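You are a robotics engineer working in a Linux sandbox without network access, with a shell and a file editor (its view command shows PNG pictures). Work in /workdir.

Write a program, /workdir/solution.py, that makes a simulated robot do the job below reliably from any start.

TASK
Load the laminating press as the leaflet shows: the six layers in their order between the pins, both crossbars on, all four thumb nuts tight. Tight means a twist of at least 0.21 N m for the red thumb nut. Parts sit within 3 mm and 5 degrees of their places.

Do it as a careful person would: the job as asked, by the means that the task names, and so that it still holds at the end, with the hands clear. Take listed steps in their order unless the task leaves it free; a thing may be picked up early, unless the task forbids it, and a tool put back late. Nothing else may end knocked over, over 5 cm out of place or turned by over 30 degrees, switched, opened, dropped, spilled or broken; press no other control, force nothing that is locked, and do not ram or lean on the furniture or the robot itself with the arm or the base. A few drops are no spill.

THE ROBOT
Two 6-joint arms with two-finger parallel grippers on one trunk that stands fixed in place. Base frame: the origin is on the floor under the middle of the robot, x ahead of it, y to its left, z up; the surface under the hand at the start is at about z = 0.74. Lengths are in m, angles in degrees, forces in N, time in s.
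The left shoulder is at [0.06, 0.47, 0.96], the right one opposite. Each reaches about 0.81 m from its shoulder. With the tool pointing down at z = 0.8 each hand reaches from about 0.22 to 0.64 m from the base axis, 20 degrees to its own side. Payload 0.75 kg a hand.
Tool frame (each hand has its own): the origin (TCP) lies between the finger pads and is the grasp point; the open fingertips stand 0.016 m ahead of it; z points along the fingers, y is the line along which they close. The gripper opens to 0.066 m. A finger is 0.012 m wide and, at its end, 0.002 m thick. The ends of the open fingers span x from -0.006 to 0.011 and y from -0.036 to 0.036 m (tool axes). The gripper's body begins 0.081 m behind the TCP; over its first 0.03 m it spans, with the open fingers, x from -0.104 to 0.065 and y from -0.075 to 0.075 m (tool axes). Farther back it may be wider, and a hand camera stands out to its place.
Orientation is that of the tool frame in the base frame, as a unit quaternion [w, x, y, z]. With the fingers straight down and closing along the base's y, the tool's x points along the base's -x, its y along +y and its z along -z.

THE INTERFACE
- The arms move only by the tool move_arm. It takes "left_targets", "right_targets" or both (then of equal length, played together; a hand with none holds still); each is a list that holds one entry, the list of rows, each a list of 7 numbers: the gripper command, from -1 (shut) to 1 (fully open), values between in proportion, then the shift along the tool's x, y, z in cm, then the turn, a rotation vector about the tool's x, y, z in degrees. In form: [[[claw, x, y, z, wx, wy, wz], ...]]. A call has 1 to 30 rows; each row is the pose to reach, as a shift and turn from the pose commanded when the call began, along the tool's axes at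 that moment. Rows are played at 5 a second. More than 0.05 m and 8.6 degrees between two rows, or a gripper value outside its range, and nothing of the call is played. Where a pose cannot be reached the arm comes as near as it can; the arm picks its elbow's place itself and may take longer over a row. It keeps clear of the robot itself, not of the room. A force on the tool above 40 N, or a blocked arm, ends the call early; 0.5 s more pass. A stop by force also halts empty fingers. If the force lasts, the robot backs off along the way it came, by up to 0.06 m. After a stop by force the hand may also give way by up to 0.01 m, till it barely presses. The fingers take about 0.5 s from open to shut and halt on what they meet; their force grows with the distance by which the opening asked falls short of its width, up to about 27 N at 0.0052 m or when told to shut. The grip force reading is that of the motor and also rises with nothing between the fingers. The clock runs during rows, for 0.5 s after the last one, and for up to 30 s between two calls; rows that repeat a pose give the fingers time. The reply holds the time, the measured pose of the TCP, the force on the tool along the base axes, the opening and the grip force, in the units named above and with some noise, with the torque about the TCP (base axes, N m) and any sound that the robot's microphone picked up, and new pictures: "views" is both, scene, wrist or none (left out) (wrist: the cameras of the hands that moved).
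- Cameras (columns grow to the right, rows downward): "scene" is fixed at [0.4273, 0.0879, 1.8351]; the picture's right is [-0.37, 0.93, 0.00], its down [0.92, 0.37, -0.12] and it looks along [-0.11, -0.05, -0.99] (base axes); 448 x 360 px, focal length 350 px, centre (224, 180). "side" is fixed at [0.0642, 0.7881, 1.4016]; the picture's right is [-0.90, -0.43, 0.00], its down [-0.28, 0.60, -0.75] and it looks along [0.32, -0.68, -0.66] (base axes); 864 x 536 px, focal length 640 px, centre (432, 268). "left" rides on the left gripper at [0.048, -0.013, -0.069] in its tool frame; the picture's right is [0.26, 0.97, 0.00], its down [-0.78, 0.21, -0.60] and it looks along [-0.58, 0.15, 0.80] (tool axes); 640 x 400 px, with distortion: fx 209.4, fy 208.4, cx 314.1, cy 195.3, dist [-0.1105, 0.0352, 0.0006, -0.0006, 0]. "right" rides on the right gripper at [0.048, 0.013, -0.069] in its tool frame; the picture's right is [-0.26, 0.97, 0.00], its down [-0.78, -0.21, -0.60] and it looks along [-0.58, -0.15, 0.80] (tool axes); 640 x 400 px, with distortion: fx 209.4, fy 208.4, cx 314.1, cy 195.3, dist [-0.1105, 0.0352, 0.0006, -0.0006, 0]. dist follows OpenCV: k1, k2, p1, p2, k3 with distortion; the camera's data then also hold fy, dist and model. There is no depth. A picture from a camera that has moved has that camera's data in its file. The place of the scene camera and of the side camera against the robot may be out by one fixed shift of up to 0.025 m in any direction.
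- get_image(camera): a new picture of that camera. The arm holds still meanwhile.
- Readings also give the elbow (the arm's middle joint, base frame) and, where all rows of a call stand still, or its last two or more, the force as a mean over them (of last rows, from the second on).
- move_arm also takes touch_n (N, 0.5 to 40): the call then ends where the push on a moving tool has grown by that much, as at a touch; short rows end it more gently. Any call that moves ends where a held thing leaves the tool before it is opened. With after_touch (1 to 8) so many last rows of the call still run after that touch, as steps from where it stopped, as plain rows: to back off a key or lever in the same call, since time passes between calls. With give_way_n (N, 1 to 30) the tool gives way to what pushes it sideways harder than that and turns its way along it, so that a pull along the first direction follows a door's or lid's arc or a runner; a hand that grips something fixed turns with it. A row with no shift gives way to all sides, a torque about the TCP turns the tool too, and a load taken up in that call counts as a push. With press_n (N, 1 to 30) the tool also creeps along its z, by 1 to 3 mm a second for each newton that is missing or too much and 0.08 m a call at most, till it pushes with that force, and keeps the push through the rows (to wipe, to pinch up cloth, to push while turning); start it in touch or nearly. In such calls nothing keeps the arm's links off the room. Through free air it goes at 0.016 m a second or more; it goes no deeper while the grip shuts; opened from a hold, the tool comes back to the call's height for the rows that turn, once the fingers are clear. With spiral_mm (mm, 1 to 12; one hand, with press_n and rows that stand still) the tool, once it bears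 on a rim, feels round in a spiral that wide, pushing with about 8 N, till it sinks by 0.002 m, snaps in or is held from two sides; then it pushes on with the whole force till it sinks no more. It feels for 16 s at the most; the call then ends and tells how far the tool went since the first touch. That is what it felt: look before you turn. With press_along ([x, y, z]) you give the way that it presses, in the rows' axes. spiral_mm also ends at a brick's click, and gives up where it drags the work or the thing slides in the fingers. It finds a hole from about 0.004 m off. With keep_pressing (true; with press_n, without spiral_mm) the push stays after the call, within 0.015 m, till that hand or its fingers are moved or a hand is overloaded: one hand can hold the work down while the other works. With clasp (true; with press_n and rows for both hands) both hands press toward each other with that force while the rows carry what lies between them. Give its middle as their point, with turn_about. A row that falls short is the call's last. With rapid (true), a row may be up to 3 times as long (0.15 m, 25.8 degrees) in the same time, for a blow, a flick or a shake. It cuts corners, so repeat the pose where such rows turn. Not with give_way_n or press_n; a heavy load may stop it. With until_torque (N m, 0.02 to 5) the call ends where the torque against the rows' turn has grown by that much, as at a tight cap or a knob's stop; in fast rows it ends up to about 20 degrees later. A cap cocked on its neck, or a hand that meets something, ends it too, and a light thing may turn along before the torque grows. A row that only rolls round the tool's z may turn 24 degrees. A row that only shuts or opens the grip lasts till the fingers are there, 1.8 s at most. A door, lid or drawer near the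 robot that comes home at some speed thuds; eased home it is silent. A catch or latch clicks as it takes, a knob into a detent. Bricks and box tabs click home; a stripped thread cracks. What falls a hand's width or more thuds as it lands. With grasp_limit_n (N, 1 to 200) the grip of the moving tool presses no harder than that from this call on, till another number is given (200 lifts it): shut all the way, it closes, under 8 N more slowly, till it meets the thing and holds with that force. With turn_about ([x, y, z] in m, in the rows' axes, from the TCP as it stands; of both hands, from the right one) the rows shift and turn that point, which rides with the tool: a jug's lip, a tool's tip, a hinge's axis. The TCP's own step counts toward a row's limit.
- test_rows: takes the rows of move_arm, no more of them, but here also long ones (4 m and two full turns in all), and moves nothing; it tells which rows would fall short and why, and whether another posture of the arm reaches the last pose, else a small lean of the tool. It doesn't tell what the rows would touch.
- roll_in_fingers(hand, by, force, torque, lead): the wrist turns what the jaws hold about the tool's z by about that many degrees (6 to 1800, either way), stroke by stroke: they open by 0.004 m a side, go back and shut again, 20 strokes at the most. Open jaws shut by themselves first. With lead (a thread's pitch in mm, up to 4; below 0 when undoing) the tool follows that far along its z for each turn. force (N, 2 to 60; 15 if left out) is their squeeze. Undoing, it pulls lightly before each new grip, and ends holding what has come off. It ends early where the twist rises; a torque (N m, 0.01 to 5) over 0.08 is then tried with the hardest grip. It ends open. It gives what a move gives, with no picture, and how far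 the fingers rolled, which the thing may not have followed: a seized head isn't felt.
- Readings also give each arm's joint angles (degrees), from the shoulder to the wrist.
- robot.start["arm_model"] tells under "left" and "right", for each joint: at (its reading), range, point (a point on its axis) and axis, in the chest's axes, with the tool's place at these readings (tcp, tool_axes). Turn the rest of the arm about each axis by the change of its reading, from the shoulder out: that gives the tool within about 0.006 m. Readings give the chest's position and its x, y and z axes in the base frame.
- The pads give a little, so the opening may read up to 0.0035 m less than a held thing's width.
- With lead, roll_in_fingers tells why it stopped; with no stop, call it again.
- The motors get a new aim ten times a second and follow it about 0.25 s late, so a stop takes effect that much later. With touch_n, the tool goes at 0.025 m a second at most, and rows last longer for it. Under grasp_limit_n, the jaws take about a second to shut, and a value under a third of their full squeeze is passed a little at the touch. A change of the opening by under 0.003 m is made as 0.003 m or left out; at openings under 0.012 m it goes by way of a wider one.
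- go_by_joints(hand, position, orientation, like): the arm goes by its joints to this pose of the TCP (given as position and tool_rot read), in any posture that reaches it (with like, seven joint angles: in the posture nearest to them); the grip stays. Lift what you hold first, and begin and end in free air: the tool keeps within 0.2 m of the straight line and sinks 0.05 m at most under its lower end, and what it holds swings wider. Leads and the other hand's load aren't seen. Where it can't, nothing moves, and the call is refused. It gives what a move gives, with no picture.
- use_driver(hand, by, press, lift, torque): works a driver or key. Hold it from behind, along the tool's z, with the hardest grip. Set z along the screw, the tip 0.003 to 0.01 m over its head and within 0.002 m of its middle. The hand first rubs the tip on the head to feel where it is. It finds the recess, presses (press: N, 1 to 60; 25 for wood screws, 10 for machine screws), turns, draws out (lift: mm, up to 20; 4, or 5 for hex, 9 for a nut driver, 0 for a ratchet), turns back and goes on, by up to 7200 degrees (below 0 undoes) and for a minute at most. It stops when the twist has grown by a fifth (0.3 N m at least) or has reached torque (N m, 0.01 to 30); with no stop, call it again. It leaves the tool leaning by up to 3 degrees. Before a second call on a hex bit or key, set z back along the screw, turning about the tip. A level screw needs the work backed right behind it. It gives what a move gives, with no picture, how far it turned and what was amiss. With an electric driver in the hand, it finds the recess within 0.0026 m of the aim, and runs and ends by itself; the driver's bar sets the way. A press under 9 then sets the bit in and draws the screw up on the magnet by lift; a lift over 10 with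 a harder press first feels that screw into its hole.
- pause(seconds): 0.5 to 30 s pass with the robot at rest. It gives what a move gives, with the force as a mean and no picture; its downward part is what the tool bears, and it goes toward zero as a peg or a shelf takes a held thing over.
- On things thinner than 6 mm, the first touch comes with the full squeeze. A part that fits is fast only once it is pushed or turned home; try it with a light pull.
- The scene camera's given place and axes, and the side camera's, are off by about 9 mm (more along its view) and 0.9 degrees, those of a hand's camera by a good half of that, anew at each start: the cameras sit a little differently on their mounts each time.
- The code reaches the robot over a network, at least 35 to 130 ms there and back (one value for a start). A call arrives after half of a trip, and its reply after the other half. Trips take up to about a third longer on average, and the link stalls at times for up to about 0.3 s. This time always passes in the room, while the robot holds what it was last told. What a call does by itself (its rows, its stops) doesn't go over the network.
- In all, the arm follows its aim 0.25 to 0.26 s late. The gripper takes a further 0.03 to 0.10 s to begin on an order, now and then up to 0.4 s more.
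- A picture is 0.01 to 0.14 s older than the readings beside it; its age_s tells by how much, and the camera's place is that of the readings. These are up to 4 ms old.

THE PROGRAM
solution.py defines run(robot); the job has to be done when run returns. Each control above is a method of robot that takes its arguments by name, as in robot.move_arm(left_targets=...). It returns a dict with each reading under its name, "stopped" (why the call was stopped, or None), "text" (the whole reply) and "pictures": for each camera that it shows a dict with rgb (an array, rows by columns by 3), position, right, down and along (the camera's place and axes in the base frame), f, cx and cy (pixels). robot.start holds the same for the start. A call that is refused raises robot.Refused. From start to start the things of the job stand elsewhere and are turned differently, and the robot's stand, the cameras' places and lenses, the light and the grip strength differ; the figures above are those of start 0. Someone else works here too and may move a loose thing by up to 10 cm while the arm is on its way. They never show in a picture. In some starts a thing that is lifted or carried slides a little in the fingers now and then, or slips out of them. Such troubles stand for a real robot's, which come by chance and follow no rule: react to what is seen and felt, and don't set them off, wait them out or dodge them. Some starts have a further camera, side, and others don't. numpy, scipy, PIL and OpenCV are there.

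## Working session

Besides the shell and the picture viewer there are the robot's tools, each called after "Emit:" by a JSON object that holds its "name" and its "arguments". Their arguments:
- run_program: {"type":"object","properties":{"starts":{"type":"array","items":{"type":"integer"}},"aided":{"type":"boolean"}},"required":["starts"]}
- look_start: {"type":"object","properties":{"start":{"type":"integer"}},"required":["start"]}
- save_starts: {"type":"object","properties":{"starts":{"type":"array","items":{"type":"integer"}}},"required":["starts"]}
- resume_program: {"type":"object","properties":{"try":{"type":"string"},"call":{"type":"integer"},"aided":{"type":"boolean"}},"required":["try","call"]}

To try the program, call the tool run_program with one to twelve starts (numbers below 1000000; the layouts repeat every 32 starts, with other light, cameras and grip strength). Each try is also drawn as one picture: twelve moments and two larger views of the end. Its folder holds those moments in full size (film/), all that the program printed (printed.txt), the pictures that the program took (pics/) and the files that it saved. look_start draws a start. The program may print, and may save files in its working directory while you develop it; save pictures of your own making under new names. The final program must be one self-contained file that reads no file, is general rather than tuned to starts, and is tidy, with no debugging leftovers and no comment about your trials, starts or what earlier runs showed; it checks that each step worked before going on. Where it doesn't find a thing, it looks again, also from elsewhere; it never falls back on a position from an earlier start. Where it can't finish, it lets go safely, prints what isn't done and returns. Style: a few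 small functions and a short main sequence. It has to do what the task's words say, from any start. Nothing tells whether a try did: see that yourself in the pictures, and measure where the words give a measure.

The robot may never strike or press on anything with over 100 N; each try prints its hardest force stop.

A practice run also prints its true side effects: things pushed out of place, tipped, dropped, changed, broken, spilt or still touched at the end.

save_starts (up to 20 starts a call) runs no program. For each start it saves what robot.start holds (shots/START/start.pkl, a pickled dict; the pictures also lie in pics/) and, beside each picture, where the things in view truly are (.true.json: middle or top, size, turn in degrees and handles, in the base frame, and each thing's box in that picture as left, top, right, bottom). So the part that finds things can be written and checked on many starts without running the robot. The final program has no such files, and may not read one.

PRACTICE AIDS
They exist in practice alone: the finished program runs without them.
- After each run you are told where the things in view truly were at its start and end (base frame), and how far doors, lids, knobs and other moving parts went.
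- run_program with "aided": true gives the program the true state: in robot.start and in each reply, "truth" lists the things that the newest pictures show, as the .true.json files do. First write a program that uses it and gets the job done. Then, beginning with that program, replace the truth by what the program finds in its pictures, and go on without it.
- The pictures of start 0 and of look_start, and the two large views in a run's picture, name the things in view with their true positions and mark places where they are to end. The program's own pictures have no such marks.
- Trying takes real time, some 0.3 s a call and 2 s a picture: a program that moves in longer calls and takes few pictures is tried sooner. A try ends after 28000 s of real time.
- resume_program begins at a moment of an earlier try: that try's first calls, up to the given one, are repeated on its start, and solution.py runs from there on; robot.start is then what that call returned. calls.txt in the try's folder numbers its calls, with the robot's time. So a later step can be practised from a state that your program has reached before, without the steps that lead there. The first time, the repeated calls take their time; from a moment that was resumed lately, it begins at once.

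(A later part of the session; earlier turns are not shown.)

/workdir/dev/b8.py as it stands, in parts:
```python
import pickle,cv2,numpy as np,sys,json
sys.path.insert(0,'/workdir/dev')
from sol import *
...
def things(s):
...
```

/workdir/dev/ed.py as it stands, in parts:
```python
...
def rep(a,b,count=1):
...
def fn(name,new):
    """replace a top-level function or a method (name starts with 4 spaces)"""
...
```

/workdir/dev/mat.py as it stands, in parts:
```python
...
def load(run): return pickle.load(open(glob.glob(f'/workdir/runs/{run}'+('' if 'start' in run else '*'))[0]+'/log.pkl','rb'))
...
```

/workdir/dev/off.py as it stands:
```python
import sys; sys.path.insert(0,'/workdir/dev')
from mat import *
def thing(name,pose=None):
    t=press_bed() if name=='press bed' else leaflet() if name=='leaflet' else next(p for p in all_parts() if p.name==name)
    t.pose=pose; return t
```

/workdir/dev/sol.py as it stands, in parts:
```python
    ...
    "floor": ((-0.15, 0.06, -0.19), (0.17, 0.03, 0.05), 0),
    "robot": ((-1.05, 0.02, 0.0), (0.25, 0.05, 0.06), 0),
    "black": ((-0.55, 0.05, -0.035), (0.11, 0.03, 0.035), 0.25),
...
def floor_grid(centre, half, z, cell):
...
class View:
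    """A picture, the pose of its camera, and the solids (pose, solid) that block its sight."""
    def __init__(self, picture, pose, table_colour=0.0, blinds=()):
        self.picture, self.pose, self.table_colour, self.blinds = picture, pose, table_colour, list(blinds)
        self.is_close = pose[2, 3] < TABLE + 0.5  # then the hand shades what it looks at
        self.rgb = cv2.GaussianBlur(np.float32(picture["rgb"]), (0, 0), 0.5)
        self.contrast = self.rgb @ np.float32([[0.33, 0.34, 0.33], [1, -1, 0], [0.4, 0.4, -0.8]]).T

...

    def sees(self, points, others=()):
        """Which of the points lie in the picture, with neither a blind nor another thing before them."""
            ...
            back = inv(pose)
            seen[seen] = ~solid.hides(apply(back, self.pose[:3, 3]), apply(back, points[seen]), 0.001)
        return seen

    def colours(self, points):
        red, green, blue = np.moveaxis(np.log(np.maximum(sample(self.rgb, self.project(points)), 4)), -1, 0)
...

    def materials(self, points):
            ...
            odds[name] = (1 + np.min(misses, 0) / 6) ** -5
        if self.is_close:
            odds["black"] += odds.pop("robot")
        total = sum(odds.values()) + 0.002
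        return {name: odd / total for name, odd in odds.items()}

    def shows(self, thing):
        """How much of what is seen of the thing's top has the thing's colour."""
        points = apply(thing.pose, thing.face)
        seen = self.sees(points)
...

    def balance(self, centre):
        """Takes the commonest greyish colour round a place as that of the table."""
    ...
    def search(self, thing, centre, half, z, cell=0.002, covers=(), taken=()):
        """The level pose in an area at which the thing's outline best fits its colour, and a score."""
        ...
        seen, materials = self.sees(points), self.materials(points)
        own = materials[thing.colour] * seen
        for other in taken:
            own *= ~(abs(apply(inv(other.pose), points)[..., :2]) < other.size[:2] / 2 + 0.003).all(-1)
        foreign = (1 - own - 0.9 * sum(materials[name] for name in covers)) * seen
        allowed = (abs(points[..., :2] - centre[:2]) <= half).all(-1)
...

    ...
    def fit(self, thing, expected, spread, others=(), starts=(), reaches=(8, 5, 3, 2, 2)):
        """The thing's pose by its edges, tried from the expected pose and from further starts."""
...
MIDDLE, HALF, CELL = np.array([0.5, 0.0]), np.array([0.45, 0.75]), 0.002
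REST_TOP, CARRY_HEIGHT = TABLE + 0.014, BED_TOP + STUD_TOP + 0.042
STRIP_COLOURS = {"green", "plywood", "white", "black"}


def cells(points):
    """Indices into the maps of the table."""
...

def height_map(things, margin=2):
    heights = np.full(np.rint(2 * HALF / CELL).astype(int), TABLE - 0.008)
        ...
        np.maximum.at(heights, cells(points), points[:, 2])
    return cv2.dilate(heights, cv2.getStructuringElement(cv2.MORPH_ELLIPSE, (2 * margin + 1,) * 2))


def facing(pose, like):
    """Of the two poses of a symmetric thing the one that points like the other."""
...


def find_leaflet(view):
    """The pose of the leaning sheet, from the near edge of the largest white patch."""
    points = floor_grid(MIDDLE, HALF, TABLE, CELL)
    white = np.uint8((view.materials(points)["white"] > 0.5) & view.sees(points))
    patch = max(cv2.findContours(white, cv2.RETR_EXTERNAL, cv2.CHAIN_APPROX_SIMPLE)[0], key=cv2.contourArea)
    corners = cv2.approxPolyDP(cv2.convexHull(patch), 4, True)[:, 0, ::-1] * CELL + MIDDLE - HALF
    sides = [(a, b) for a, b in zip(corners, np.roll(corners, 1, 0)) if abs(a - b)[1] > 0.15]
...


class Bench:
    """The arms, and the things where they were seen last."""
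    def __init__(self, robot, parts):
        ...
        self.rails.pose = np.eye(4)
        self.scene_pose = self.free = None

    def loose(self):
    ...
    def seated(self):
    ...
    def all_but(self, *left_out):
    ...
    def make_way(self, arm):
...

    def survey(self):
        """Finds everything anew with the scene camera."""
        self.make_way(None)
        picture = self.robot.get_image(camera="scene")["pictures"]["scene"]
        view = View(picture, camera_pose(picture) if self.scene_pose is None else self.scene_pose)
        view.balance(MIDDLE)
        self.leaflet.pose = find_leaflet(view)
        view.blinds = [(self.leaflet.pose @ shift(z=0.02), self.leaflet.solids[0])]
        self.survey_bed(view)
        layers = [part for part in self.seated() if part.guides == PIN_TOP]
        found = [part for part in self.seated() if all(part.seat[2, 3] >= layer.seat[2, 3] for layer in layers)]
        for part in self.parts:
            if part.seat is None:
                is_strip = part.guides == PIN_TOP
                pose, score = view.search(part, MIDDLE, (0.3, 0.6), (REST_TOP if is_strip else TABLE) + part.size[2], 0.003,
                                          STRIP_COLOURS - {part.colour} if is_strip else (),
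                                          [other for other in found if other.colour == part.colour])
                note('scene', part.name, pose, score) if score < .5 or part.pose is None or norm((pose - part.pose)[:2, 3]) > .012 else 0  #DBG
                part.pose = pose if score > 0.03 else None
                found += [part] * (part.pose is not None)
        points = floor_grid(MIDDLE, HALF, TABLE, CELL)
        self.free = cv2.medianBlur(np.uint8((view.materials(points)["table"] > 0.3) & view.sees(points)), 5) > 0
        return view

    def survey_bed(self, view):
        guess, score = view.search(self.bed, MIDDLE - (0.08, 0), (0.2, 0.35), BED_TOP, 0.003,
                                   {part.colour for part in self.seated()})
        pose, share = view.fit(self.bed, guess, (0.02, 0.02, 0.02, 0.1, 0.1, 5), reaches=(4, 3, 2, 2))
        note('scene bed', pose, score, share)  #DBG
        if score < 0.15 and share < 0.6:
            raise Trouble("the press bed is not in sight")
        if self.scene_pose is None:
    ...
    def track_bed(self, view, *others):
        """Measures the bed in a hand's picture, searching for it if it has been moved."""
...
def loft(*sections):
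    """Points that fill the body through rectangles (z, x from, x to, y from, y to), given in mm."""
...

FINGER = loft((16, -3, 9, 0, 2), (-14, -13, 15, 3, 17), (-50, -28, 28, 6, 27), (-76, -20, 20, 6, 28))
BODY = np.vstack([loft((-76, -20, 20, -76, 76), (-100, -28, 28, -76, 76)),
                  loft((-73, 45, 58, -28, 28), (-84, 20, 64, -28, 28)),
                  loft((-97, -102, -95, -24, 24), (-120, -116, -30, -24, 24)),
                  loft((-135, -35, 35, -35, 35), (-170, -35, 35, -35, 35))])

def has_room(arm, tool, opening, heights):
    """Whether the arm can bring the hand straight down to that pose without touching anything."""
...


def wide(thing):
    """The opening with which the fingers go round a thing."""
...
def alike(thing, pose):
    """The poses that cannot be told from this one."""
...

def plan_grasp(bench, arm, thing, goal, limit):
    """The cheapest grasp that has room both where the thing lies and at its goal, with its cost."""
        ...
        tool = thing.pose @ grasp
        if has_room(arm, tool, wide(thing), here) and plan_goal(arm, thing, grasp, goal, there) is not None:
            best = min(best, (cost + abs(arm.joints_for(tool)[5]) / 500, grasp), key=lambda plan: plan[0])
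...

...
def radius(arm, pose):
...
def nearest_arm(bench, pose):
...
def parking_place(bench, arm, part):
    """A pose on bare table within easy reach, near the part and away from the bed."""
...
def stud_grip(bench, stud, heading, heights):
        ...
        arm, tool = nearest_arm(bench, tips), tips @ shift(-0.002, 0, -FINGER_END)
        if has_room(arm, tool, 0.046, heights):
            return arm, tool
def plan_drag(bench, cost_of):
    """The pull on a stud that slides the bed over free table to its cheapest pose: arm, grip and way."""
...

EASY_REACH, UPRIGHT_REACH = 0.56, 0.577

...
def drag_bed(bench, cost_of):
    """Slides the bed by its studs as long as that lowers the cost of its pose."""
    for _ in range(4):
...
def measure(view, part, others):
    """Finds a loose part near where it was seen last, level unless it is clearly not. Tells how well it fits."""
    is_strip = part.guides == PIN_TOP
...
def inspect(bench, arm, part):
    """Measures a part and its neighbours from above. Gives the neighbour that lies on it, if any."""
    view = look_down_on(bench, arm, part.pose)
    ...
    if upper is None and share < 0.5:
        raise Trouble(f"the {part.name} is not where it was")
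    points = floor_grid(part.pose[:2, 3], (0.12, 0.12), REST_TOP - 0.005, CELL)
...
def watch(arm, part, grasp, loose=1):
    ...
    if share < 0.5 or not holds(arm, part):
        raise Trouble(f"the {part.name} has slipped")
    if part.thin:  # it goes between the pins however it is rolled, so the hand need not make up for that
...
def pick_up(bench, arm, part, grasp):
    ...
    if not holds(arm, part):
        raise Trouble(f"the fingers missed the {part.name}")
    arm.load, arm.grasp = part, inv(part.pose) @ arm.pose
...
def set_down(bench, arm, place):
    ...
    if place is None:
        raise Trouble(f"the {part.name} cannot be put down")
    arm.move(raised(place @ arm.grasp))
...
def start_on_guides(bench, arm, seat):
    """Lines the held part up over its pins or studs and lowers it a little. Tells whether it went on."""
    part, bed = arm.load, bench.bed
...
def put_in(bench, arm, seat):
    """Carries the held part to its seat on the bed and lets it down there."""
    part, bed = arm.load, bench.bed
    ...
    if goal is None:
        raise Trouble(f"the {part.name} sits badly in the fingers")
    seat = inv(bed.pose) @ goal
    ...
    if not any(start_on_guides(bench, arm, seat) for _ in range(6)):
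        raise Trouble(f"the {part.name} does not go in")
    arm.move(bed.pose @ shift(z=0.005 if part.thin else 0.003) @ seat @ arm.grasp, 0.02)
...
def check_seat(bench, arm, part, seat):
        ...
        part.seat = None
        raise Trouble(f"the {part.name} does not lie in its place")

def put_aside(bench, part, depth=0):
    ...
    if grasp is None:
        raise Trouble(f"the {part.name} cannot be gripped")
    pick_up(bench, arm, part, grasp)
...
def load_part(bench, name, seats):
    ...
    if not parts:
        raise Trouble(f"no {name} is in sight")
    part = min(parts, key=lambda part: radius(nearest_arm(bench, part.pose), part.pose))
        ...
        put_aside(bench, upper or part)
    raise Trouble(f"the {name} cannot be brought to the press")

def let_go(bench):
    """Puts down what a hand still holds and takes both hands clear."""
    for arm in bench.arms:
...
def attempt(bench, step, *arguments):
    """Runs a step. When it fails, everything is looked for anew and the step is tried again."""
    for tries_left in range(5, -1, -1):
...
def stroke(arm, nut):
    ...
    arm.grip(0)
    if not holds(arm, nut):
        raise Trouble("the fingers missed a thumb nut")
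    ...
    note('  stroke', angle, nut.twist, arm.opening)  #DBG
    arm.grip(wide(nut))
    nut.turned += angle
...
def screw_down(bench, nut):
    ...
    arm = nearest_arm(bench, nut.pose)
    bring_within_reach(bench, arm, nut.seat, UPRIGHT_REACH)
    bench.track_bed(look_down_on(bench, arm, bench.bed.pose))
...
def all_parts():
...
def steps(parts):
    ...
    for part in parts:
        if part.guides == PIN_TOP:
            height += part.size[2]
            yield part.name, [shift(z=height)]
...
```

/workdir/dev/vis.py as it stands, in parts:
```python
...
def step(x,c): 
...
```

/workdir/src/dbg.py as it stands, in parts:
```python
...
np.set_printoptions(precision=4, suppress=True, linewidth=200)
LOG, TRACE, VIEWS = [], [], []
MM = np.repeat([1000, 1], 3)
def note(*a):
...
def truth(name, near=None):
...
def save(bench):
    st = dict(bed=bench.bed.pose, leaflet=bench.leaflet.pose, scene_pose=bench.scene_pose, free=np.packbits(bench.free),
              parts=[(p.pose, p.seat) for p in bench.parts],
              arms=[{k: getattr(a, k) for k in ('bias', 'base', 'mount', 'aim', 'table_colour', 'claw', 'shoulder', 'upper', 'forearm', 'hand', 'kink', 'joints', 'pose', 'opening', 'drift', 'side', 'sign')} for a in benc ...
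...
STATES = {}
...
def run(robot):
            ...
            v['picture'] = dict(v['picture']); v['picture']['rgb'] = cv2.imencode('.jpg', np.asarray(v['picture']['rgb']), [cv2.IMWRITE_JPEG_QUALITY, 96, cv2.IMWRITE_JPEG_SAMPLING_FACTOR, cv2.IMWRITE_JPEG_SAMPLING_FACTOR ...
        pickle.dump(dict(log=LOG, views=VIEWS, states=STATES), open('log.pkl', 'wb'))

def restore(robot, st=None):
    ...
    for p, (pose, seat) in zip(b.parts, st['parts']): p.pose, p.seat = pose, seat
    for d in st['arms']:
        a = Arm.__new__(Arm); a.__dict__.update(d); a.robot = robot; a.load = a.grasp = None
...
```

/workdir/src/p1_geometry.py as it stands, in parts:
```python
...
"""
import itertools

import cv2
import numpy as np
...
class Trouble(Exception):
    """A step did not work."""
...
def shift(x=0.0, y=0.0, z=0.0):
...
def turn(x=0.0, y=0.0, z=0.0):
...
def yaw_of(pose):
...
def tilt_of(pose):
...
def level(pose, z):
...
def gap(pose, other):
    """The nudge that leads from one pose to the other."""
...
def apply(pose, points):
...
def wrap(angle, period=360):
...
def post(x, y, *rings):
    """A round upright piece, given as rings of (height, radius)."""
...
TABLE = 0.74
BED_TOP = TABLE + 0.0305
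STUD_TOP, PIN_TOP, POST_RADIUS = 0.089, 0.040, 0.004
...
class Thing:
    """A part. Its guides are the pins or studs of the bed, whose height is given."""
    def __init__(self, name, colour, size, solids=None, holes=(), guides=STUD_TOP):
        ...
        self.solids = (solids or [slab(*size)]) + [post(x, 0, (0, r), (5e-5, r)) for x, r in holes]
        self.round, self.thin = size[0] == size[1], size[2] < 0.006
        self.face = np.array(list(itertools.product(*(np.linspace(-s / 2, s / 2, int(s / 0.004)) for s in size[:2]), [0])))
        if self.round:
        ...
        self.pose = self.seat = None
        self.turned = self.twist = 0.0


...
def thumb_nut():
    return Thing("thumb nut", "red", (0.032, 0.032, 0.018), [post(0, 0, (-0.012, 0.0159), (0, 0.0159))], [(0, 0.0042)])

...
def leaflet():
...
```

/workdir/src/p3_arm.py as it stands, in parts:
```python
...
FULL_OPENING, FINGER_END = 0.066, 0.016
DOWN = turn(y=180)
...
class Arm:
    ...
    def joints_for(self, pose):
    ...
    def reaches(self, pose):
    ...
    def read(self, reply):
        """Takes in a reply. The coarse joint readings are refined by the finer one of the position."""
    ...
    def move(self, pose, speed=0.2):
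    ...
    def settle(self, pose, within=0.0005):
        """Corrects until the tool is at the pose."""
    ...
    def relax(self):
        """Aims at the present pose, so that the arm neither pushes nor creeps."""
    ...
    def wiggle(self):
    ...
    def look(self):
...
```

```bash
cd /workdir && cp -r src /tmp/src_022 && cat > /tmp/e.py <<'E'
import sys; sys.path.insert(0,'/workdir/dev')
from ed import *
rep("import itertools\n","import itertools\nfrom collections import namedtuple\n")
rep('''    "robot": ((-1.05''','''    "deep black": ((-1.05''')
rep('''        self.is_close = pose[2, 3] < TABLE + 0.5  # then the hand shades what it looks at\n''','')
rep('''        if self.is_close:
            odds["black"] += odds.pop("robot")
''','''        odds["black"] += odds.pop("deep black")
''')
rep('''        self.turned = self.twist = 0.0
''','''        self.handled = self.fell = False
        self.turned = self.twist = 0.0

    def distance(self, other, pose=None):
        """About how far the other thing is from this one, here or at another pose."""
        return self.solids[0].distance(apply(inv(self.pose if pose is None else pose) @ other.pose, other.surface)).min()
''')
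rep('''    return Thing("thumb nut", "red", (0.032, 0.032, 0.018), [post(0, 0, (-0.012, 0.0159), (0, 0.0159))], [(0, 0.0042)])''',
'''    solids = [post(0, 0, (-0.012, 0.0159), (0, 0.0159)), post(0, 0, (-0.018, 0.008), (-0.012, 0.008))]
    return Thing("thumb nut", "red", (0.032, 0.032, 0.018), solids, [(0, 0.0042)])''')
fn('    survey','''
    def survey(self):
        """Finds everything anew with the scene camera."""
        self.make_way(None)
        picture = self.robot.get_image(camera="scene")["pictures"]["scene"]
        view = View(picture, camera_pose(picture) if self.scene_pose is None else self.scene_pose)
        view.balance(MIDDLE)
        self.leaflet.pose = find_leaflet(view)
        view.blinds = [(self.leaflet.pose @ shift(z=0.02), self.leaflet.solids[0])]
        self.survey_bed(view)
        self.survey_parts(view)
        points = floor_grid(MIDDLE, HALF, TABLE, CELL)
        bare = cv2.medianBlur(np.uint8((view.materials(points)["table"] > 0.3) & view.sees(points)), 5) > 0
        self.free = np.where(beside(self.bed, points, 0.01), self.free, bare)

    def survey_parts(self, view):
        """Looks for each loose part where it was, and then everywhere for those that are not there."""
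        top = max([0] + [part.seat[2, 3] for part in self.seated() if part.is_layer])
        found = [part for part in self.seated() if part.seat[2, 3] >= top]
        for anywhere, part in itertools.product((False, True), self.parts):
            if part.seat is None and part not in found and (anywhere or part.pose is not None and not part.fell):
                area = (MIDDLE, (0.3, 0.6), (REST_TOP if part.is_layer else TABLE) + part.size[2]) if anywhere \\
                    else (part.pose[:2, 3], (0.012, 0.012), part.pose[2, 3])
                pose, score = view.search(part, *area, 0.003, part.covers, found)
                note('scene', part.name, pose, score) if anywhere else 0  #DBG
                if score > 0.03 and anywhere:
                    part.pose = pose
                    found.append(part)
                elif score > 0.3 and (part.round or abs(wrap(yaw_of(pose) - yaw_of(part.pose), 180)) < 8):
                    found.append(part)
''')
rep("        self.scene_pose = self.free = None\n","        self.scene_pose, self.free = None, True\n")
rep('STRIP_COLOURS = {"green", "plywood", "white", "black"}\n','')
rep('''        self.round, self.thin = size[0] == size[1], size[2] < 0.006
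''','''        self.round, self.thin, self.is_layer = size[0] == size[1], size[2] < 0.006, guides == PIN_TOP
        self.covers = {"green", "plywood", "white", "black"} - {colour} if self.is_layer else ()  # may lie on it
''')
rep('''        for other in taken:
            own *= ~(abs(apply(inv(other.pose), points)[..., :2]) < other.size[:2] / 2 + 0.003).all(-1)
''','''        own *= self.sees(points, [other for other in taken if other.colour == thing.colour], 0.004, through=True)
''')
rep('''        own = materials[thing.colour] * seen
        own *= self.sees(points, [other for other in taken if other.colour == thing.colour], 0.004, through=True)
''','''        own = materials[thing.colour] * self.unclaimed(points, thing, taken)
''')
rep('''    def colours(self, points):''','''    def unclaimed(self, points, thing, others):
        """Which of the points are seen and are not in line with another thing of that thing's colour."""
        eye = self.pose[:3, 3]
        return self.sees(eye + 2 * (points - eye), [other for other in others if other.colour == thing.colour], 0.004)

    def colours(self, points):''')
rep("    def sees(self, points, others=()):","    def sees(self, points, others=(), margin=0.001):")
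rep("apply(back, points[seen]), 0.001)","apply(back, points[seen]), margin)")
rep('''def facing(pose, like):''','''def beside(thing, points, margin):
    """Which of the points lie over or under the thing or within a margin of that."""
    return (abs(apply(inv(thing.pose), points)[..., :2]) < thing.size[:2] / 2 + margin).all(-1)


def facing(pose, like):''')
rep("def height_map(things, margin=2):","def height_map(things):")
rep("cv2.dilate(heights, cv2.getStructuringElement(cv2.MORPH_ELLIPSE, (2 * margin + 1,) * 2))","cv2.dilate(heights, np.ones((3, 3)))")

fn('has_room','''
def crowding(arm, tool, opening, heights):
    """The cost of what the fingers brush when the hand comes straight down to that pose; infinite if it cannot."""
    if not (arm.reaches(tool) and arm.reaches(raised(tool))):
        return np.inf
    finger = FINGER + (0, opening / 2, 0)
    *fingers, body = (apply(tool, points) for points in (finger, finger * (1, -1, 1), BODY))
    depths = [(heights[cells(points)] - points[:, 2]).max() for points in fingers]
    if max(depths) > 0.007 or (body[:, 2] - np.maximum(heights[cells(body)], REST_TOP)).min() < 0.004:
        return np.inf
    return sum(2 + 200 * depth for depth in depths if depth > 0)
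''')
fn('wide','''
def span(thing, grasp):
    """The thing's width between the fingers."""
    return thing.size[2 if abs(grasp[2, 1]) > 0.7 else 1]
''')
fn('grasps','''
def grasps(thing, leans):
    """Ways to grip a thing, in its frame, the cheapest first. Closing fingers square a thing that they meet askew."""
    askew = (0, -12, 12, -24, 24)
    if thing.round:
        ways = itertools.product([0], [0], range(0, 360, 15), leans, [0], [0], (0.014, 0.008))
    else:
        faces = [face for face in (0, 90, -90) if (thing.pose @ turn(x=face))[2, 2] > 0.35]
        ways = itertools.product(faces, np.linspace(-0.42, 0.42, 21) * thing.size[0], (0, 180),
                                 [lean for lean in leans if abs(lean) <= (18 if thing.thin else 54)],
                                 [0] if thing.thin and tilt_of(thing.pose) < 10 else askew, [0] if thing.is_layer else askew,
                                 (0.014, 0.008))

    def cost(face, offset, _, lean, skew, swivel, slack):
        return (abs(face) / 20 + abs(offset) / 0.016 + (offset / 0.04) ** 2 + abs(lean) / 12 - lean / 100
                + abs(skew) / 4 + abs(swivel) / 5 + 1.5 * (slack < 0.01))

    for way in sorted(ways, key=lambda way: cost(*way)):
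        face, offset, yaw, lean, skew, swivel, slack = way
        width, height = thing.size[[2, 1] if face else [1, 2]]
        depth = min(height + 0.004, 0.01, max(height, thing.pose[2, 3] - TABLE) + 0.002)
        pinch = shift(offset, 0, -thing.size[2] / 2) @ turn(x=face) @ shift(z=height / 2 - depth + 0.004)
        deeper = thing.is_layer * width / 2 * np.sin(np.radians(abs(skew)))
        tool = turn(z=yaw) @ turn(y=lean) @ DOWN @ shift(-0.003, 0, 0.004 + deeper - FINGER_END)
        yield Grasp(cost(*way), pinch @ turn(x=skew) @ turn(z=swivel) @ tool, pinch @ tool, width + slack + abs(swivel) / 1500)
''')
rep('''FINGER = loft(''','''Grasp = namedtuple("Grasp", "cost approach held opening")
ALL_LEANS, LOADING_LEANS = range(-180, 180, 6), range(-12, 31, 6)  # with others the camera would not see the bed
FINGER = loft(''')
fn('plan_grasp','''
def plan_grasp(bench, arm, thing, goal, leans):
    """The cheapest grasp that has room both where the thing lies and at its goal, or None."""
    heights, best = height_map(bench.all_but(thing)), (np.inf, None)
    for grasp in grasps(thing, leans):
        if grasp.cost >= best[0]:
            break
        tool = thing.pose @ grasp.approach
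        cost = grasp.cost + crowding(arm, tool, grasp.opening + 0.002, heights) + abs(arm.joints_for(tool)[5]) / 500
        if cost < best[0] and plan_goal(arm, thing, grasp.held, goal, heights) is not None:
            best = cost, grasp
    return best[1]
''')
fn('plan_goal','''
def tipped(thing, grasp, pose):
    """The pose, tipped on its support as far as it takes for the hand to lean by no more than 45 degrees."""
    axis, excess = np.cross(grasp[:3, 2], (0, 0, -1)), np.degrees(np.arccos(min(1, -grasp[2, 2]))) - 45
    tip = turn(*axis / norm(axis) * excess) if excess > 0 else np.eye(4)
    return pose @ shift(z=-thing.size[2] - apply(tip, thing.surface)[:, 2].min()) @ tip


def plan_goal(arm, thing, grasp, goal, heights, centre=None):
    """Of the goal's like poses that have room the one from which the camera sees most of the bed, or None."""
    def cost(pose):
        tool = pose @ grasp
        return abs(arm.joints_for(tool)[5]) / 5000 + (0 if centre is None else norm((tool @ arm.mount - centre)[:2, 3]))

    tip = tipped(thing, grasp, np.eye(4))
    poses = [pose @ tip for pose in alike(thing, goal) if arm.reaches(pose @ tip @ grasp)]
    return next((pose for pose in sorted(poses, key=cost)
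                 if crowding(arm, shift(z=0.003) @ pose @ grasp, span(thing, grasp) + 0.01, heights) < np.inf), None)
''')
rep('''def tipped(thing, grasp, pose):
    """The pose, tipped on its support as far as it takes for the hand to lean by no more than 45 degrees."""''','''def tipping(thing, grasp):
    """How a held thing must be tipped on its support for the hand to lean by no more than 45 degrees."""''')
rep("    return pose @ shift(z=-thing.size[2] - apply(tip","    return shift(z=-thing.size[2] - apply(tip")
rep("tipped(thing, grasp, np.eye(4))","tipping(thing, grasp)")
rep("axis / norm(axis) * excess) if excess > 0 else np.eye(4)","axis / (norm(axis) + 1e-9) * max(0, excess))")
rep("        if has_room(arm, tool, 0.046, heights):","        if not crowding(arm, tool, 0.046, heights):")
rep('''    points = floor_grid(MIDDLE, HALF, TABLE, CELL)
    beside = (abs(apply(inv(bed.pose), points)[..., :2]) < bed.size[:2] / 2 + 0.01).all(-1)
    blocked = ~(bench.free | beside) | (height_map(bench.loose()) > TABLE)
''','''    blocked = ~bench.free | (height_map(bench.loose()) > TABLE)
''')
E
python3 /tmp/e.py && cat > src/p6_handling.py <<'E'
# ---------------------------------------------------------------- finding loose parts

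def look_down_on(bench, arm, pose, swivel=0):
    """Takes a picture from above, with the thing's length across it unless the hand is to swivel."""
    bench.make_way(arm)
    x, y = toward = (pose[:3, 3] - arm.base[:3, 3] - arm.shoulder)[:2]
    lean = np.degrees(np.arcsin(np.clip((norm(toward) - 0.52) / 0.42, 0, 0.7))) / norm(toward)
    swing = np.degrees(np.arctan2(y, x))
    yaw = swing + wrap(yaw_of(pose) + 90 - swing, 180) + swivel
    arm.claw = 1.0
    arm.move(shift(*pose[:2, 3], TABLE + 0.02) @ turn(y * lean, -x * lean) @ turn(z=yaw) @ DOWN @ shift(z=-0.2))
    return arm.look()


def measure(view, part, others):
    """Finds a loose part near where it was seen last, level unless it is clearly not. Tells how well it fits."""
    guess, score = view.search(part, part.pose[:2, 3], (0.025, 0.025), part.pose[2, 3], 0.002, part.covers)
    if score < 0.03:
        return 0.0
    toward_eye = (view.pose - guess)[:3, 3] / (view.pose - guess)[2, 3]
    starts = [shift(*toward_eye * z) @ guess for z in (-0.014, -0.007, 0.007, 0.014)]
    pose, share = view.fit(part, guess, (0.01, 0.01, 0.008, 0.15, 1, 5), others, starts, (5, 3, 2, 2))
    tilts = [start @ turn(x=roll) for start in (guess, starts[0], starts[-1]) for roll in (-14, 0, 14)]
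    tilted = view.fit(part, guess, (0.01, 0.01, 0.008, 6, 6, 5), others, tilts)
    note('  measure', part.name, guess, score, pose, share, *tilted, truth(part.name, pose))  #DBG
    if tilted[1] > share + 0.15:
        pose, share = tilted
    if share > 0.5:
        part.pose = pose
    return share


def lookalikes(view, part, others):
    """Poses at any height and tilt at which the part's outline lies on the picture's edges."""
    middle = shift(z=-part.size[2] / 2)
    if part.round:
        tilts = [np.eye(4), turn(x=180)] + [turn(z=yaw) @ turn(x=roll) for yaw in range(0, 360, 30) for roll in (35, 90)]
    else:
        tilts = [turn(y=pitch) @ turn(x=roll) for pitch in (-18, 0, 18) for roll in range(-60, 91, 30)]
    for z in TABLE + part.size[2] + np.arange(0, 0.11, 0.025):
        guess, _ = view.search(part, part.pose[:2, 3], (0.05, 0.05), z, 0.002, (), others)
        for tilt in tilts:
            yield view.fit(part, guess @ middle @ tilt @ inv(middle), (0.02, 0.02, 0.02, 15, 15, 8), reaches=(12, 8, 6, 4, 3, 2, 2))


def find_fallen(bench, arm, part):
    """Finds a part that may lie anyhow, by looking from three sides. Tells how well it fits."""
    views = [look_down_on(bench, arm, part.pose, swivel) for swivel in (-70, 70, 0)]
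    others, best = [other for other in bench.parts if other is not part and other.pose is not None], (0.0, part.pose)
    for view in views:
        for pose, _ in sorted(lookalikes(view, part, others), key=lambda fit: -fit[1] - view.shows(part, fit[0]))[:8]:
            merit = 0
            for each in views:
                seen, share = each.fit(part, pose, (0.003, 0.003, 0.003, 3, 3, 2), reaches=(4, 3, 2, 2))
                merit += share * each.shows(part, seen) ** 0.5 / len(views)
            best = max(best, (merit, pose), key=lambda fit: fit[0])
    note('FALLEN', part.name, part.pose, *best, best[1][2, :3], truth(part.name, best[1]))  #DBG
    FALLEN.append(dict(view=len(VIEWS) - 3, name=part.name, start=part.pose, index=bench.parts.index(part), call=len(LOG))); save(bench)  #DBG
    merit, pose = best
    if merit > 0.4:
        part.pose = pose if part.round or pose[2, 2] > 0 else pose @ shift(z=-part.size[2]) @ turn(x=180)
    return merit, views[-1]


def covers(view, upper, lower):
    """Whether one part lies on the other, by the colour where they cross."""
    points = apply(lower.pose, lower.face)
    crossing = points[beside(upper, points, -0.001)]
    if len(crossing) < 3:
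        return False
    materials = view.materials(crossing)
    return materials[upper.colour].mean() > materials[lower.colour].mean()


def inspect(bench, arm, part):
    """Measures a part and its neighbours from above. Gives the neighbour that lies on it, if any."""
    share, view = find_fallen(bench, arm, part) if part.fell else (0, look_down_on(bench, arm, part.pose))
    near = [other for other in bench.loose() if other is not part and part.distance(other) < 0.04]
    for other in near:
        measure(view, other, [])
    if not part.fell:
        share = measure(view, part, [other for other in near if not other.thin])
    upper = next((other for other in near if covers(view, other, part)), None)
    if upper is None and share < 0.5:
        part.fell = True
        raise Trouble(f"the {part.name} is not where it was")
    points = floor_grid(part.pose[:2, 3], (0.12, 0.12), REST_TOP - 0.002, CELL)
    rails = view.sees(points - (0, 0, 0.012), [part, bench.bed, *near], 0.004) & view.sees(points, [part], 0.004)
    bench.rails.surface = points[rails & (view.materials(points)["tan"] > 0.6)]
    return upper


def watch(arm):
    """Measures how the load sits in the fingers. Gives the picture."""
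    part, view, expected = arm.load, arm.look(), arm.pose @ inv(arm.grasp)
    spread = (0.003, 0.001, 0.003, 2, 5, 0.01 if part.round else 1)
    part.pose, share = view.fit(part, expected, spread, reaches=(5, 3, 2, 2))
    if share < 0.75:
        pivot = arm.grasp @ shift(0.003, 0, FINGER_END)
        starts = [expected @ pivot @ shift(x, 0, z) @ turn(y=pitch) @ inv(pivot)
                  for x, z, pitch in itertools.product((-0.005, 0.005), (-0.003, 0.003), (-20, -10, -4, 4, 10, 20))]
        part.pose, share = view.fit(part, expected, np.multiply(spread, 3), starts=starts)
    note('  watch', gap(expected, part.pose) * MM, share, arm.opening)  #DBG
    if share < 0.5 or not holds(arm, part.size[1]):
        raise Trouble(f"the {part.name} has slipped")
    if part.thin:  # it goes between the pins however it is rolled, so the hand need not make up for that
        _, y, z = part.pose[:3, :3].T @ arm.pose[:3, 1]
        part.pose = part.pose @ turn(x=np.degrees(np.arctan(z / y)))
    arm.grasp = inv(part.pose) @ arm.pose
    return view


# ---------------------------------------------------------------- handling

EASY_REACH, UPRIGHT_REACH = 0.56, 0.577


def holds(arm, width):
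    return arm.claw == -1 and -0.006 < arm.opening - width < 0.004


def raised(tool):
    return shift(z=max(0.0, CARRY_HEIGHT - tool[2, 3])) @ tool


def drawn_back(tool, distance):
    """The pose shifted upward along the faces of the fingers."""
    up = tool[2, :3] * (1, 0, 1)
    return tool @ shift(*up / norm(up) * distance)


def rise(arm):
    """Goes up, slowly at first."""
    clear = drawn_back(arm.pose, 0.02)
    arm.move(clear, 0.04)
    if clear[2, 3] < CARRY_HEIGHT - 0.005:
        arm.move(raised(clear), 0.1)


def pull_stud(arm, grip, way):
    arm.grip(0.046)
    arm.move(raised(grip))
    arm.move(grip, 0.05)
    arm.grip(0)
    goal = aim = shift(*way) @ grip
    for _ in range(3):
        arm.move(aim, 0.02)
        aim = shift(*np.clip((goal - arm.pose)[:2, 3], -0.008, 0.008)) @ aim
    arm.relax()
    arm.grip(0.046)
    rise(arm)


def drag_bed(bench, cost_of):
    """Slides the bed by its studs as long as that lowers the cost of its pose."""
    for _ in range(4):
        plan = plan_drag(bench, cost_of)
        if plan is None:
            return
        arm, grip, way = plan
        before = bench.bed.pose
        bench.track_bed(look_down_on(bench, arm, before))
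        if norm((bench.bed.pose - before)[:2, 3]) < 0.008:
            pull_stud(arm, level(bench.bed.pose, 0) @ inv(level(before, 0)) @ grip, way)
            bench.survey()
            note('DRAGGED', arm.side, way, before, bench.bed.pose, cost_of(bench.bed.pose))  #DBG


def bring_within_reach(bench, arm, seat):
    """Slides the bed nearer if the seat is too far away, and so that both arms can still get at it."""
    def cost_of(pose):
        return max(EASY_REACH, radius(arm, pose @ seat)) + sum(max(EASY_REACH, radius(each, pose)) for each in bench.arms) / 2

    bed = bench.bed
    for _ in range(3):
        if radius(arm, bed.pose @ seat) < UPRIGHT_REACH:
            return
        ahead = [part for part in bench.loose() if bed.distance(part, shift(x=-0.06) @ bed.pose) < 0.005 < bed.distance(part)
                 and part.pose[0, 3] < bed.pose[0, 3] - 0.08 and abs(part.pose[1, 3] - bed.pose[1, 3]) < 0.15]
        if not ahead:
            return drag_bed(bench, cost_of)
        put_aside(bench, ahead[0])


def pick_up(bench, arm, part, grasp):
    bench.make_way(arm)
    arm.grip(grasp.opening)
    arm.move(raised(drawn_back(part.pose @ grasp.approach, 0.025)))
    for _ in range(3):
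        expected = part.pose
        arm.move(drawn_back(expected @ grasp.approach, 0.025), 0.03 if part.fell else 0.08)
        pose, share = arm.look().fit(part, expected, (0.004, 0.004, 0.003, 1.5, 1.5, 0.01 if part.round else 2))
        note('  near', gap(expected, pose) * MM, share, truth(part.name, pose))  #DBG
        if share < 0.55:
            raise Trouble(f"the {part.name} is not where it was")
        part.pose = pose
        if norm(gap(expected, pose)[:3]) < 0.004:
            break
    arm.move(part.pose @ grasp.approach, 0.01)
    if part.pose[2, 3] > TABLE + 0.008:
        arm.settle(part.pose @ grasp.approach, 0.0015)
    note('  at', gap(part.pose @ grasp.approach, arm.pose) * MM)  #DBG
    arm.grip(0, 12 if part.thin else 200)
    part.handled = True
    if not holds(arm, span(part, grasp.held)):
        part.fell = True
        raise Trouble(f"the fingers missed the {part.name}")
    arm.load, arm.grasp = part, grasp.held @ shift(*gap(part.pose @ grasp.approach, arm.pose)[:3] * (1, 0, 1))
    rise(arm)


def release(arm):
    arm.grip(arm.opening + 0.009)
    arm.load = None
    rise(arm)


def set_down(bench, arm, place):
    part = arm.load
    place = plan_goal(arm, part, arm.grasp, place, height_map(bench.all_but(part)) - 0.005)
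    if place is None:
        raise Trouble(f"the {part.name} cannot be put down")
    arm.move(raised(place @ arm.grasp))
    arm.move(shift(z=0.016) @ place @ arm.grasp, 0.1)
    arm.move(shift(z=0.002 if part.thin else -0.002) @ place @ arm.grasp, 0.01)
    part.pose, part.fell = place, tilt_of(place) > 10
    release(arm)


def start_on_guides(bench, arm, seat):
    """Lines the held part up over its pins or studs and lowers it a little. Tells whether it went on."""
    part, bed = arm.load, bench.bed

    def tool(height):
        return bed.pose @ shift(z=part.guides + height + part.size[2] - seat[2, 3]) @ seat @ arm.grasp

    for _ in range(3):
        aimed = tool(0.007)
        arm.move(aimed, 0.04)
        bench.track_bed(watch(arm), part)
        if norm(gap(aimed, tool(0.007)) * (1, 1, 1, 0.001, 0.001, 0.002)) < 0.003:
            break
    arm.settle(tool(0.004), 0.001)
    arm.move(tool(-0.008), 0.01)
    note('  entered', gap(tool(-0.008), arm.pose) * MM)  #DBG
    arm.wiggle()
    note('  wiggled', gap(tool(-0.008), arm.pose) * MM)  #DBG
    watch(arm)
    highest = apply(inv(bed.pose) @ part.pose, part.face * (1, 0, 1))[:, 2].max()
    note('  depth', 1000 * (part.guides + part.size[2] - highest))  #DBG
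    return highest < part.guides + part.size[2] - 0.003


def carry_over(bench, arm, seat):
    """Brings the held part over its seat. Gives that one of the seat's like poses which suits the grip."""
    part, bed = arm.load, bench.bed
    watch(arm)
    for _ in range(4):
        goal = plan_goal(arm, part, arm.grasp, bed.pose @ seat, height_map(bench.all_but(part)) - 0.005, bed.pose)
        if goal is None:
            break
        seat, tool = inv(bed.pose) @ goal, goal @ arm.grasp
        arm.move(raised(tool))
        bench.track_bed(watch(arm), part)
        if norm(gap(tool, bed.pose @ seat @ arm.grasp) * np.repeat([1, 0.002], 3)) < 0.008:
            return seat
    raise Trouble(f"the {part.name} sits badly in the fingers")


def put_in(bench, arm, seat):
    """Carries the held part to its seat on the bed and lets it down there."""
    part, seat = arm.load, carry_over(bench, arm, seat)
    if not any(start_on_guides(bench, arm, seat) for _ in range(6)):
        raise Trouble(f"the {part.name} does not go in")
    arm.move(bench.bed.pose @ shift(z=0.005 if part.thin else 0.003) @ seat @ arm.grasp, 0.02)
    note('  low', gap(bench.bed.pose @ seat @ arm.grasp, arm.pose) * MM)  #DBG
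    release(arm)
    if not is_seated(bench, arm, part, seat):
        part.fell = True
        raise Trouble(f"the {part.name} does not lie in its place")


def is_seated(bench, arm, part, seat):
    """Looks whether the part lies in that seat, and if so keeps that in mind."""
    view = look_down_on(bench, arm, bench.bed.pose)
    bench.track_bed(view, part)
    expected = bench.bed.pose @ seat
    pose, share = view.fit(part, expected, (0.001, 0.001, 0.001, 0.3, 0.3, 0.5), reaches=(3, 2, 2))
    note('SEATED', part.name, gap(expected, pose) * MM, share, view.shows(part, pose), truth(part.name, pose))  #DBG
    if share > 0.5 and view.shows(part, pose) > 0.3:
        part.seat, part.pose = seat, expected
    return part.seat is not None


def put_aside(bench, part, chain=()):
    """Moves a part to bare table, or else what lies on it or crowds it."""
    for arm in sorted(bench.arms, key=lambda arm: radius(arm, part.pose)):
        if radius(arm, part.pose) < 0.8:
            upper = inspect(bench, arm, part)
            if upper is not None and upper not in chain:
                return put_aside(bench, upper, (*chain, part))
            place = parking_place(bench, arm, part)
            grasp = plan_grasp(bench, arm, part, place, ALL_LEANS)
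            note('ASIDE', part.name, arm.side, place, *(grasp or ())); save(bench)  #DBG
            if grasp is not None:
                pick_up(bench, arm, part, grasp)
                return set_down(bench, arm, place)
    nearest = min((other for other in [bench.bed, *bench.loose()] if other not in (*chain, part)), key=part.distance)
    if part.distance(nearest) > 0.04:
        raise Trouble(f"the {part.name} cannot be gripped")
    if nearest is not bench.bed:
        return put_aside(bench, nearest, (*chain, part))
    drag_bed(bench, lambda pose: -min(0.045, bench.bed.distance(part, pose)))


def load_part(bench, name, seats):
    """Puts a loose part of that name on the nearest of the seats that are still open."""
    parts = [part for part in bench.loose() if part.name == name]
    if not parts:
        raise Trouble(f"no {name} is in sight")
    part = min(parts, key=lambda part: radius(nearest_arm(bench, part.pose), part.pose) - part.handled - part.fell)
    seats = [seat for seat in seats if not any(np.allclose(other.seat[:, 3], seat[:, 3]) for other in bench.seated())]
    for _ in range(5):
        arm = nearest_arm(bench, part.pose)
        seat = min(seats, key=lambda seat: radius(arm, bench.bed.pose @ seat))
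        if not part.fell:
            bring_within_reach(bench, arm, seat)
        upper = inspect(bench, arm, part)
        if any(norm((bench.bed.pose @ each - part.pose)[:3, 3]) < 0.004 and is_seated(bench, arm, part, each) for each in seats):
            return
        grasp = None if upper else plan_grasp(bench, arm, part, bench.bed.pose @ seat, LOADING_LEANS)
        note('PLAN', part.name, arm.side, radius(arm, part.pose), radius(arm, bench.bed.pose @ seat), *(grasp or ()), upper and upper.name); save(bench)  #DBG
        if grasp is not None and span(part, grasp.held) == part.size[1]:
            pick_up(bench, arm, part, grasp)
            return put_in(bench, arm, seat)
        put_aside(bench, upper or part)
    raise Trouble(f"the {name} cannot be brought to the press")


def let_go(bench):
    """Puts down what a hand still holds and takes both hands clear."""
    for arm in bench.arms:
        part = arm.load
        if part is not None:
            part.pose, part.fell = level(arm.pose @ inv(arm.grasp), REST_TOP), True
        if part is not None and holds(arm, span(part, arm.grasp)):
            rise(arm)
            set_down(bench, arm, parking_place(bench, arm, part))
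        elif arm.pose[2, 3] < CARRY_HEIGHT - 0.01:
            release(arm)
        arm.load = None


def attempt(bench, step, *arguments):
    """Runs a step. When it fails, everything is looked for anew and the step is tried again."""
    for tried in range(TRIES):
        try:
            if tried:
                let_go(bench)
                bench.survey()
            return step(bench, *arguments)
        except (Trouble, bench.robot.Refused) as trouble:
            note('TROUBLE', trouble)  #DBG
            if tried == TRIES - 1:
                raise


E
python3 - <<'E'
import sys; sys.path.insert(0,'/workdir/dev')
from ed import *
rep("EASY_REACH, UPRIGHT_REACH = 0.56, 0.577","EASY_REACH, UPRIGHT_REACH, TRIES = 0.56, 0.577, 8")
rep("        if part.guides == PIN_TOP:\n            height","        if part.is_layer:\n            height")
rep("arm.grip(wide(nut))","arm.grip(nut.size[1] + 0.014)",2)
rep("holds(arm, nut)","holds(arm, nut.size[1])")
rep("bring_within_reach(bench, arm, nut.seat, UPRIGHT_REACH)","bring_within_reach(bench, arm, nut.seat)")
rep("LOG, TRACE, VIEWS = [], [], []","LOG, TRACE, VIEWS, FALLEN = [], [], [], []")
rep("states=STATES)","states=STATES, fallen=FALLEN)")
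rep("parts=[(p.pose, p.seat) for p in bench.parts],","parts=[(p.pose, p.seat) for p in bench.parts], rails=np.float32(bench.rails.surface), flags=[(p.fell, p.handled) for p in bench.parts],")
rep("    for d in st['arms']:","    for p, f in zip(b.parts, st.get('flags', [])): p.fell, p.handled = f\n    b.rails.surface = st.get('rails', b.rails.surface)\n    for d in st['arms']:")
E
python3 dev/build.py; cat dev/b8.py
```

```text
1473 lines
import pickle,cv2,numpy as np,sys,json
sys.path.insert(0,'/workdir/dev')
from sol import *
from mont import mont
def things(s):
    th={}
    for c in ['scene','side','left','right']:
        try:
            for t in json.load(open(f'/workdir/shots/{s}/pics/000_{c}.true.json'))['things']: th.setdefault((t['name'],tuple(t['centre'])),t)
        except FileNotFoundError: pass
    return list(th.values())
if __name__=='__main__':
  ims=[]
  PAL=dict(table=(128,128,128),floor=(90,140,200),robot=(0,0,90),black=(0,0,0),white=(255,255,255),green=(0,200,0),plywood=(255,255,0),tan=(255,140,0),brown=(120,50,0),red=(255,0,0))
  for s in range(0,32):
    p=pickle.load(open(f'/workdir/shots/{s}/start.pkl','rb'))['pictures']['scene']
    v=View(p,camera_pose(p));v.balance((.45,0))
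    g=floor_grid((.5,0),(.4,.65),TABLE,.003);m=v.materials(g)
    im=sum(m[k][...,None]*np.array(c) for k,c in PAL.items())+(1-sum(m.values()))[...,None]*np.array((255,0,255))
    ims.append(np.uint8(im*v.sees(g)[...,None])[::-1,::-1].copy())
    if s<6: print([ (t['centre'],t['size'],t['yaw'],t['tilt']) for t in things(s) if t['name']=='leaflet'])
  mont(ims[:24],'pics/a.png',4,434,267)
```

```bash
cd /workdir && python3 - <<'E'
import sys; sys.path.insert(0,'/workdir/dev')
from ed import *
rep('''    def shows(self, thing):
        """How much of what is seen of the thing's top has the thing's colour."""
        points = apply(thing.pose, thing.face)''','''    def shows(self, thing, pose):
        """How much of what would be seen of the thing's top at that pose has the thing's colour."""
        points = apply(pose, thing.face)''')
E
python3 dev/build.py; cat > dev/fake.py <<'E'
import sys; sys.path.insert(0,'/workdir/dev')
from off import *
from b8 import things
class R: pass
def fake(s):
    r=R(); r.start=pickle.load(open(f'/workdir/shots/{s}/start.pkl','rb'))
    b=Bench(r,all_parts()); T=things(s)
    P=lambda t,h: shift(*t['centre'])@shift(z=h)@turn(z=t['yaw'])
    used=[]
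    for p in b.parts:
        c=[t for t in T if p.name in t['name'] and t not in used]
        if c: p.pose=P(c[0],p.size[2]/2); used.append(c[0])
    b.bed.pose=level(P([t for t in T if 'press' in t['name']][0],0),BED_TOP)
    L=[t for t in T if 'leaflet' in t['name']][0]
    b.leaflet.pose=level(shift(*L['centre'])@turn(z=-90+wrap(L['yaw']+90,180)),TABLE)@shift(y=-.0965)@turn(x=63)@shift(y=.1485)
    pts=floor_grid(MIDDLE,HALF,TABLE,CELL); b.free=pts[...,0]>.21
    for t in T:
        if 'rest' in t['name']:
            q=Thing('r','tan',t['size']); q.pose=P(t,0); b.free&=~beside(q,pts,0)
    return b
E
cat > dev/t.py <<'E'
from fake import *
import time
for s in [1,2,4,6,9,12,13]:
    D=load(f'022_start{s}');st=D['states']
    if st: print(s,np.round(gap(fake(s).leaflet.pose,list(st.values())[0]['leaflet'])*MM))
for s in range(32):
    b=fake(s);out=[];t0=time.time()
    for p in b.parts[:6]: p.pose=None
    for p in b.parts[6:]:
        if p.pose is None: out.append('?'); continue
        arms=sorted(b.arms,key=lambda a:radius(a,p.pose))
        if radius(arms[0],p.pose)<.64: continue
        o=f'{p.name[:5]}'
        for a in arms:
            g=plan_grasp(b,a,p,parking_place(b,a,p),ALL_LEANS) if radius(a,p.pose)<.8 else None
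            o+=f' {radius(a,p.pose):.2f}:'+(f'{g.cost:.1f}' if g else 'X')
            if g: break
        out.append(o)
    print(s,' | '.join(out),f'{time.time()-t0:.0f}s')
E
python3 dev/t.py
```

```text
1473 lines
1 [-5.  2. -4. -0.  1.  0.]Traceback (most recent call last):
  File "/workdir/dev/t.py", line 5, in <module>
    if st: print(s,np.round(gap(fake(s).leaflet.pose,list(st.values())[0]['leaflet'])*MM))
                                ~~~~^^^
  File "/workdir/dev/fake.py", line 14, in fake
    L=[t for t in T if 'leaflet' in t['name']][0]
      ~~~~~~~~~~~~~~~~~~~~~~~~~~~~~~~~~~~~~~~~^^^
IndexError: list index out of range
```

```bash
cd /workdir && python3 - <<'E'
s=open('dev/fake.py').read()
s=s.replace('''    L=[t for t in T if 'leaflet' in t['name']][0]
    b.leaflet.pose=''','''    p=r.start['pictures']['scene'];v=View(p,camera_pose(p));v.balance(MIDDLE);b.leaflet.pose=b.found=find_leaflet(v)
    for L in [t for t in T if 'leaflet' in t['name']][:1]: b.leaflet.pose=''')
open('dev/fake.py','w').write(s)
E
python3 dev/t.py
```

```text
1 [-5.  2. -4. -0.  1.  0.]
2 [-1.  0. -1. -0. -0. -0.]
4 [12.  3. -5. -0.  1.  1.]
6 [ 5. -3.  5. -0.  0.  0.]
9 [ 0.  0.  0.  0. -0. -0.]
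12 [-2.  1. -2. -0. -0. -0.]
13 [ -1.  10. -20.  -0.   1.   0.]
0 cross 0.64:3.9 0s
1 cross 0.69:7.3 | thumb 0.68:2.2 1s
2 cross 0.70:8.1 | cross 0.65:1.8 | thumb 0.66:1.8 | thumb 0.66:1.8 1s
3 cross 0.67:5.2 | cross 0.66:5.2 1s
4 cross 0.67:4.4 0s
5 thumb 0.64:1.3 0s
6 thumb 0.65:1.3 0s
7 cross 0.70:5.5 | thumb 0.65:1.3 1s
8  0s
9 thumb 0.65:1.3 | thumb 0.71:2.6 | thumb 0.66:1.8 0s
10 cross 0.67:2.2 | thumb 0.64:1.3 | thumb 0.64:1.3 | thumb 0.71:2.6 | thumb 0.64:1.3 1s
11 cross 0.67:4.8 | cross 0.66:5.1 1s
12 cross 0.70:7.8 | cross 0.67:6.4 1s
13 cross 0.69:5.2 0s
14 cross 0.68:7.7 1s
15  0s
16 cross 0.71:7.0 | cross 0.65:2.2 | thumb 0.69:2.2 1s
17 cross 0.67:2.2 0s
18 cross 0.69:6.5 1s
19 cross 0.67:1.8 | cross 0.71:12.1 | thumb 0.65:1.3 3s
20 cross 0.67:2.2 | thumb 0.66:1.8 0s
21 cross 0.67:6.4 1s
22 cross 0.67:4.7 | thumb 0.67:2.2 0s
23 cross 0.64:2.2 0s
24 cross 0.72:12.9 | cross 0.67:3.5 | thumb 0.64:1.3 | thumb 0.66:1.8 4s
25 cross 0.67:2.6 | thumb 0.66:1.8 0s
26 cross 0.65:3.7 0s
27  0s
28 cross 0.67:5.2 | thumb 0.64:1.3 0s
29 cross 0.64:4.3 | cross 0.67:6.0 | thumb 0.67:1.8 | thumb 0.69:2.2 1s
30 cross 0.68:5.6 | thumb 0.68:2.2 1s
31 cross 0.71:3.5 | thumb 0.64:1.3 | thumb 0.66:1.8 1s
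```

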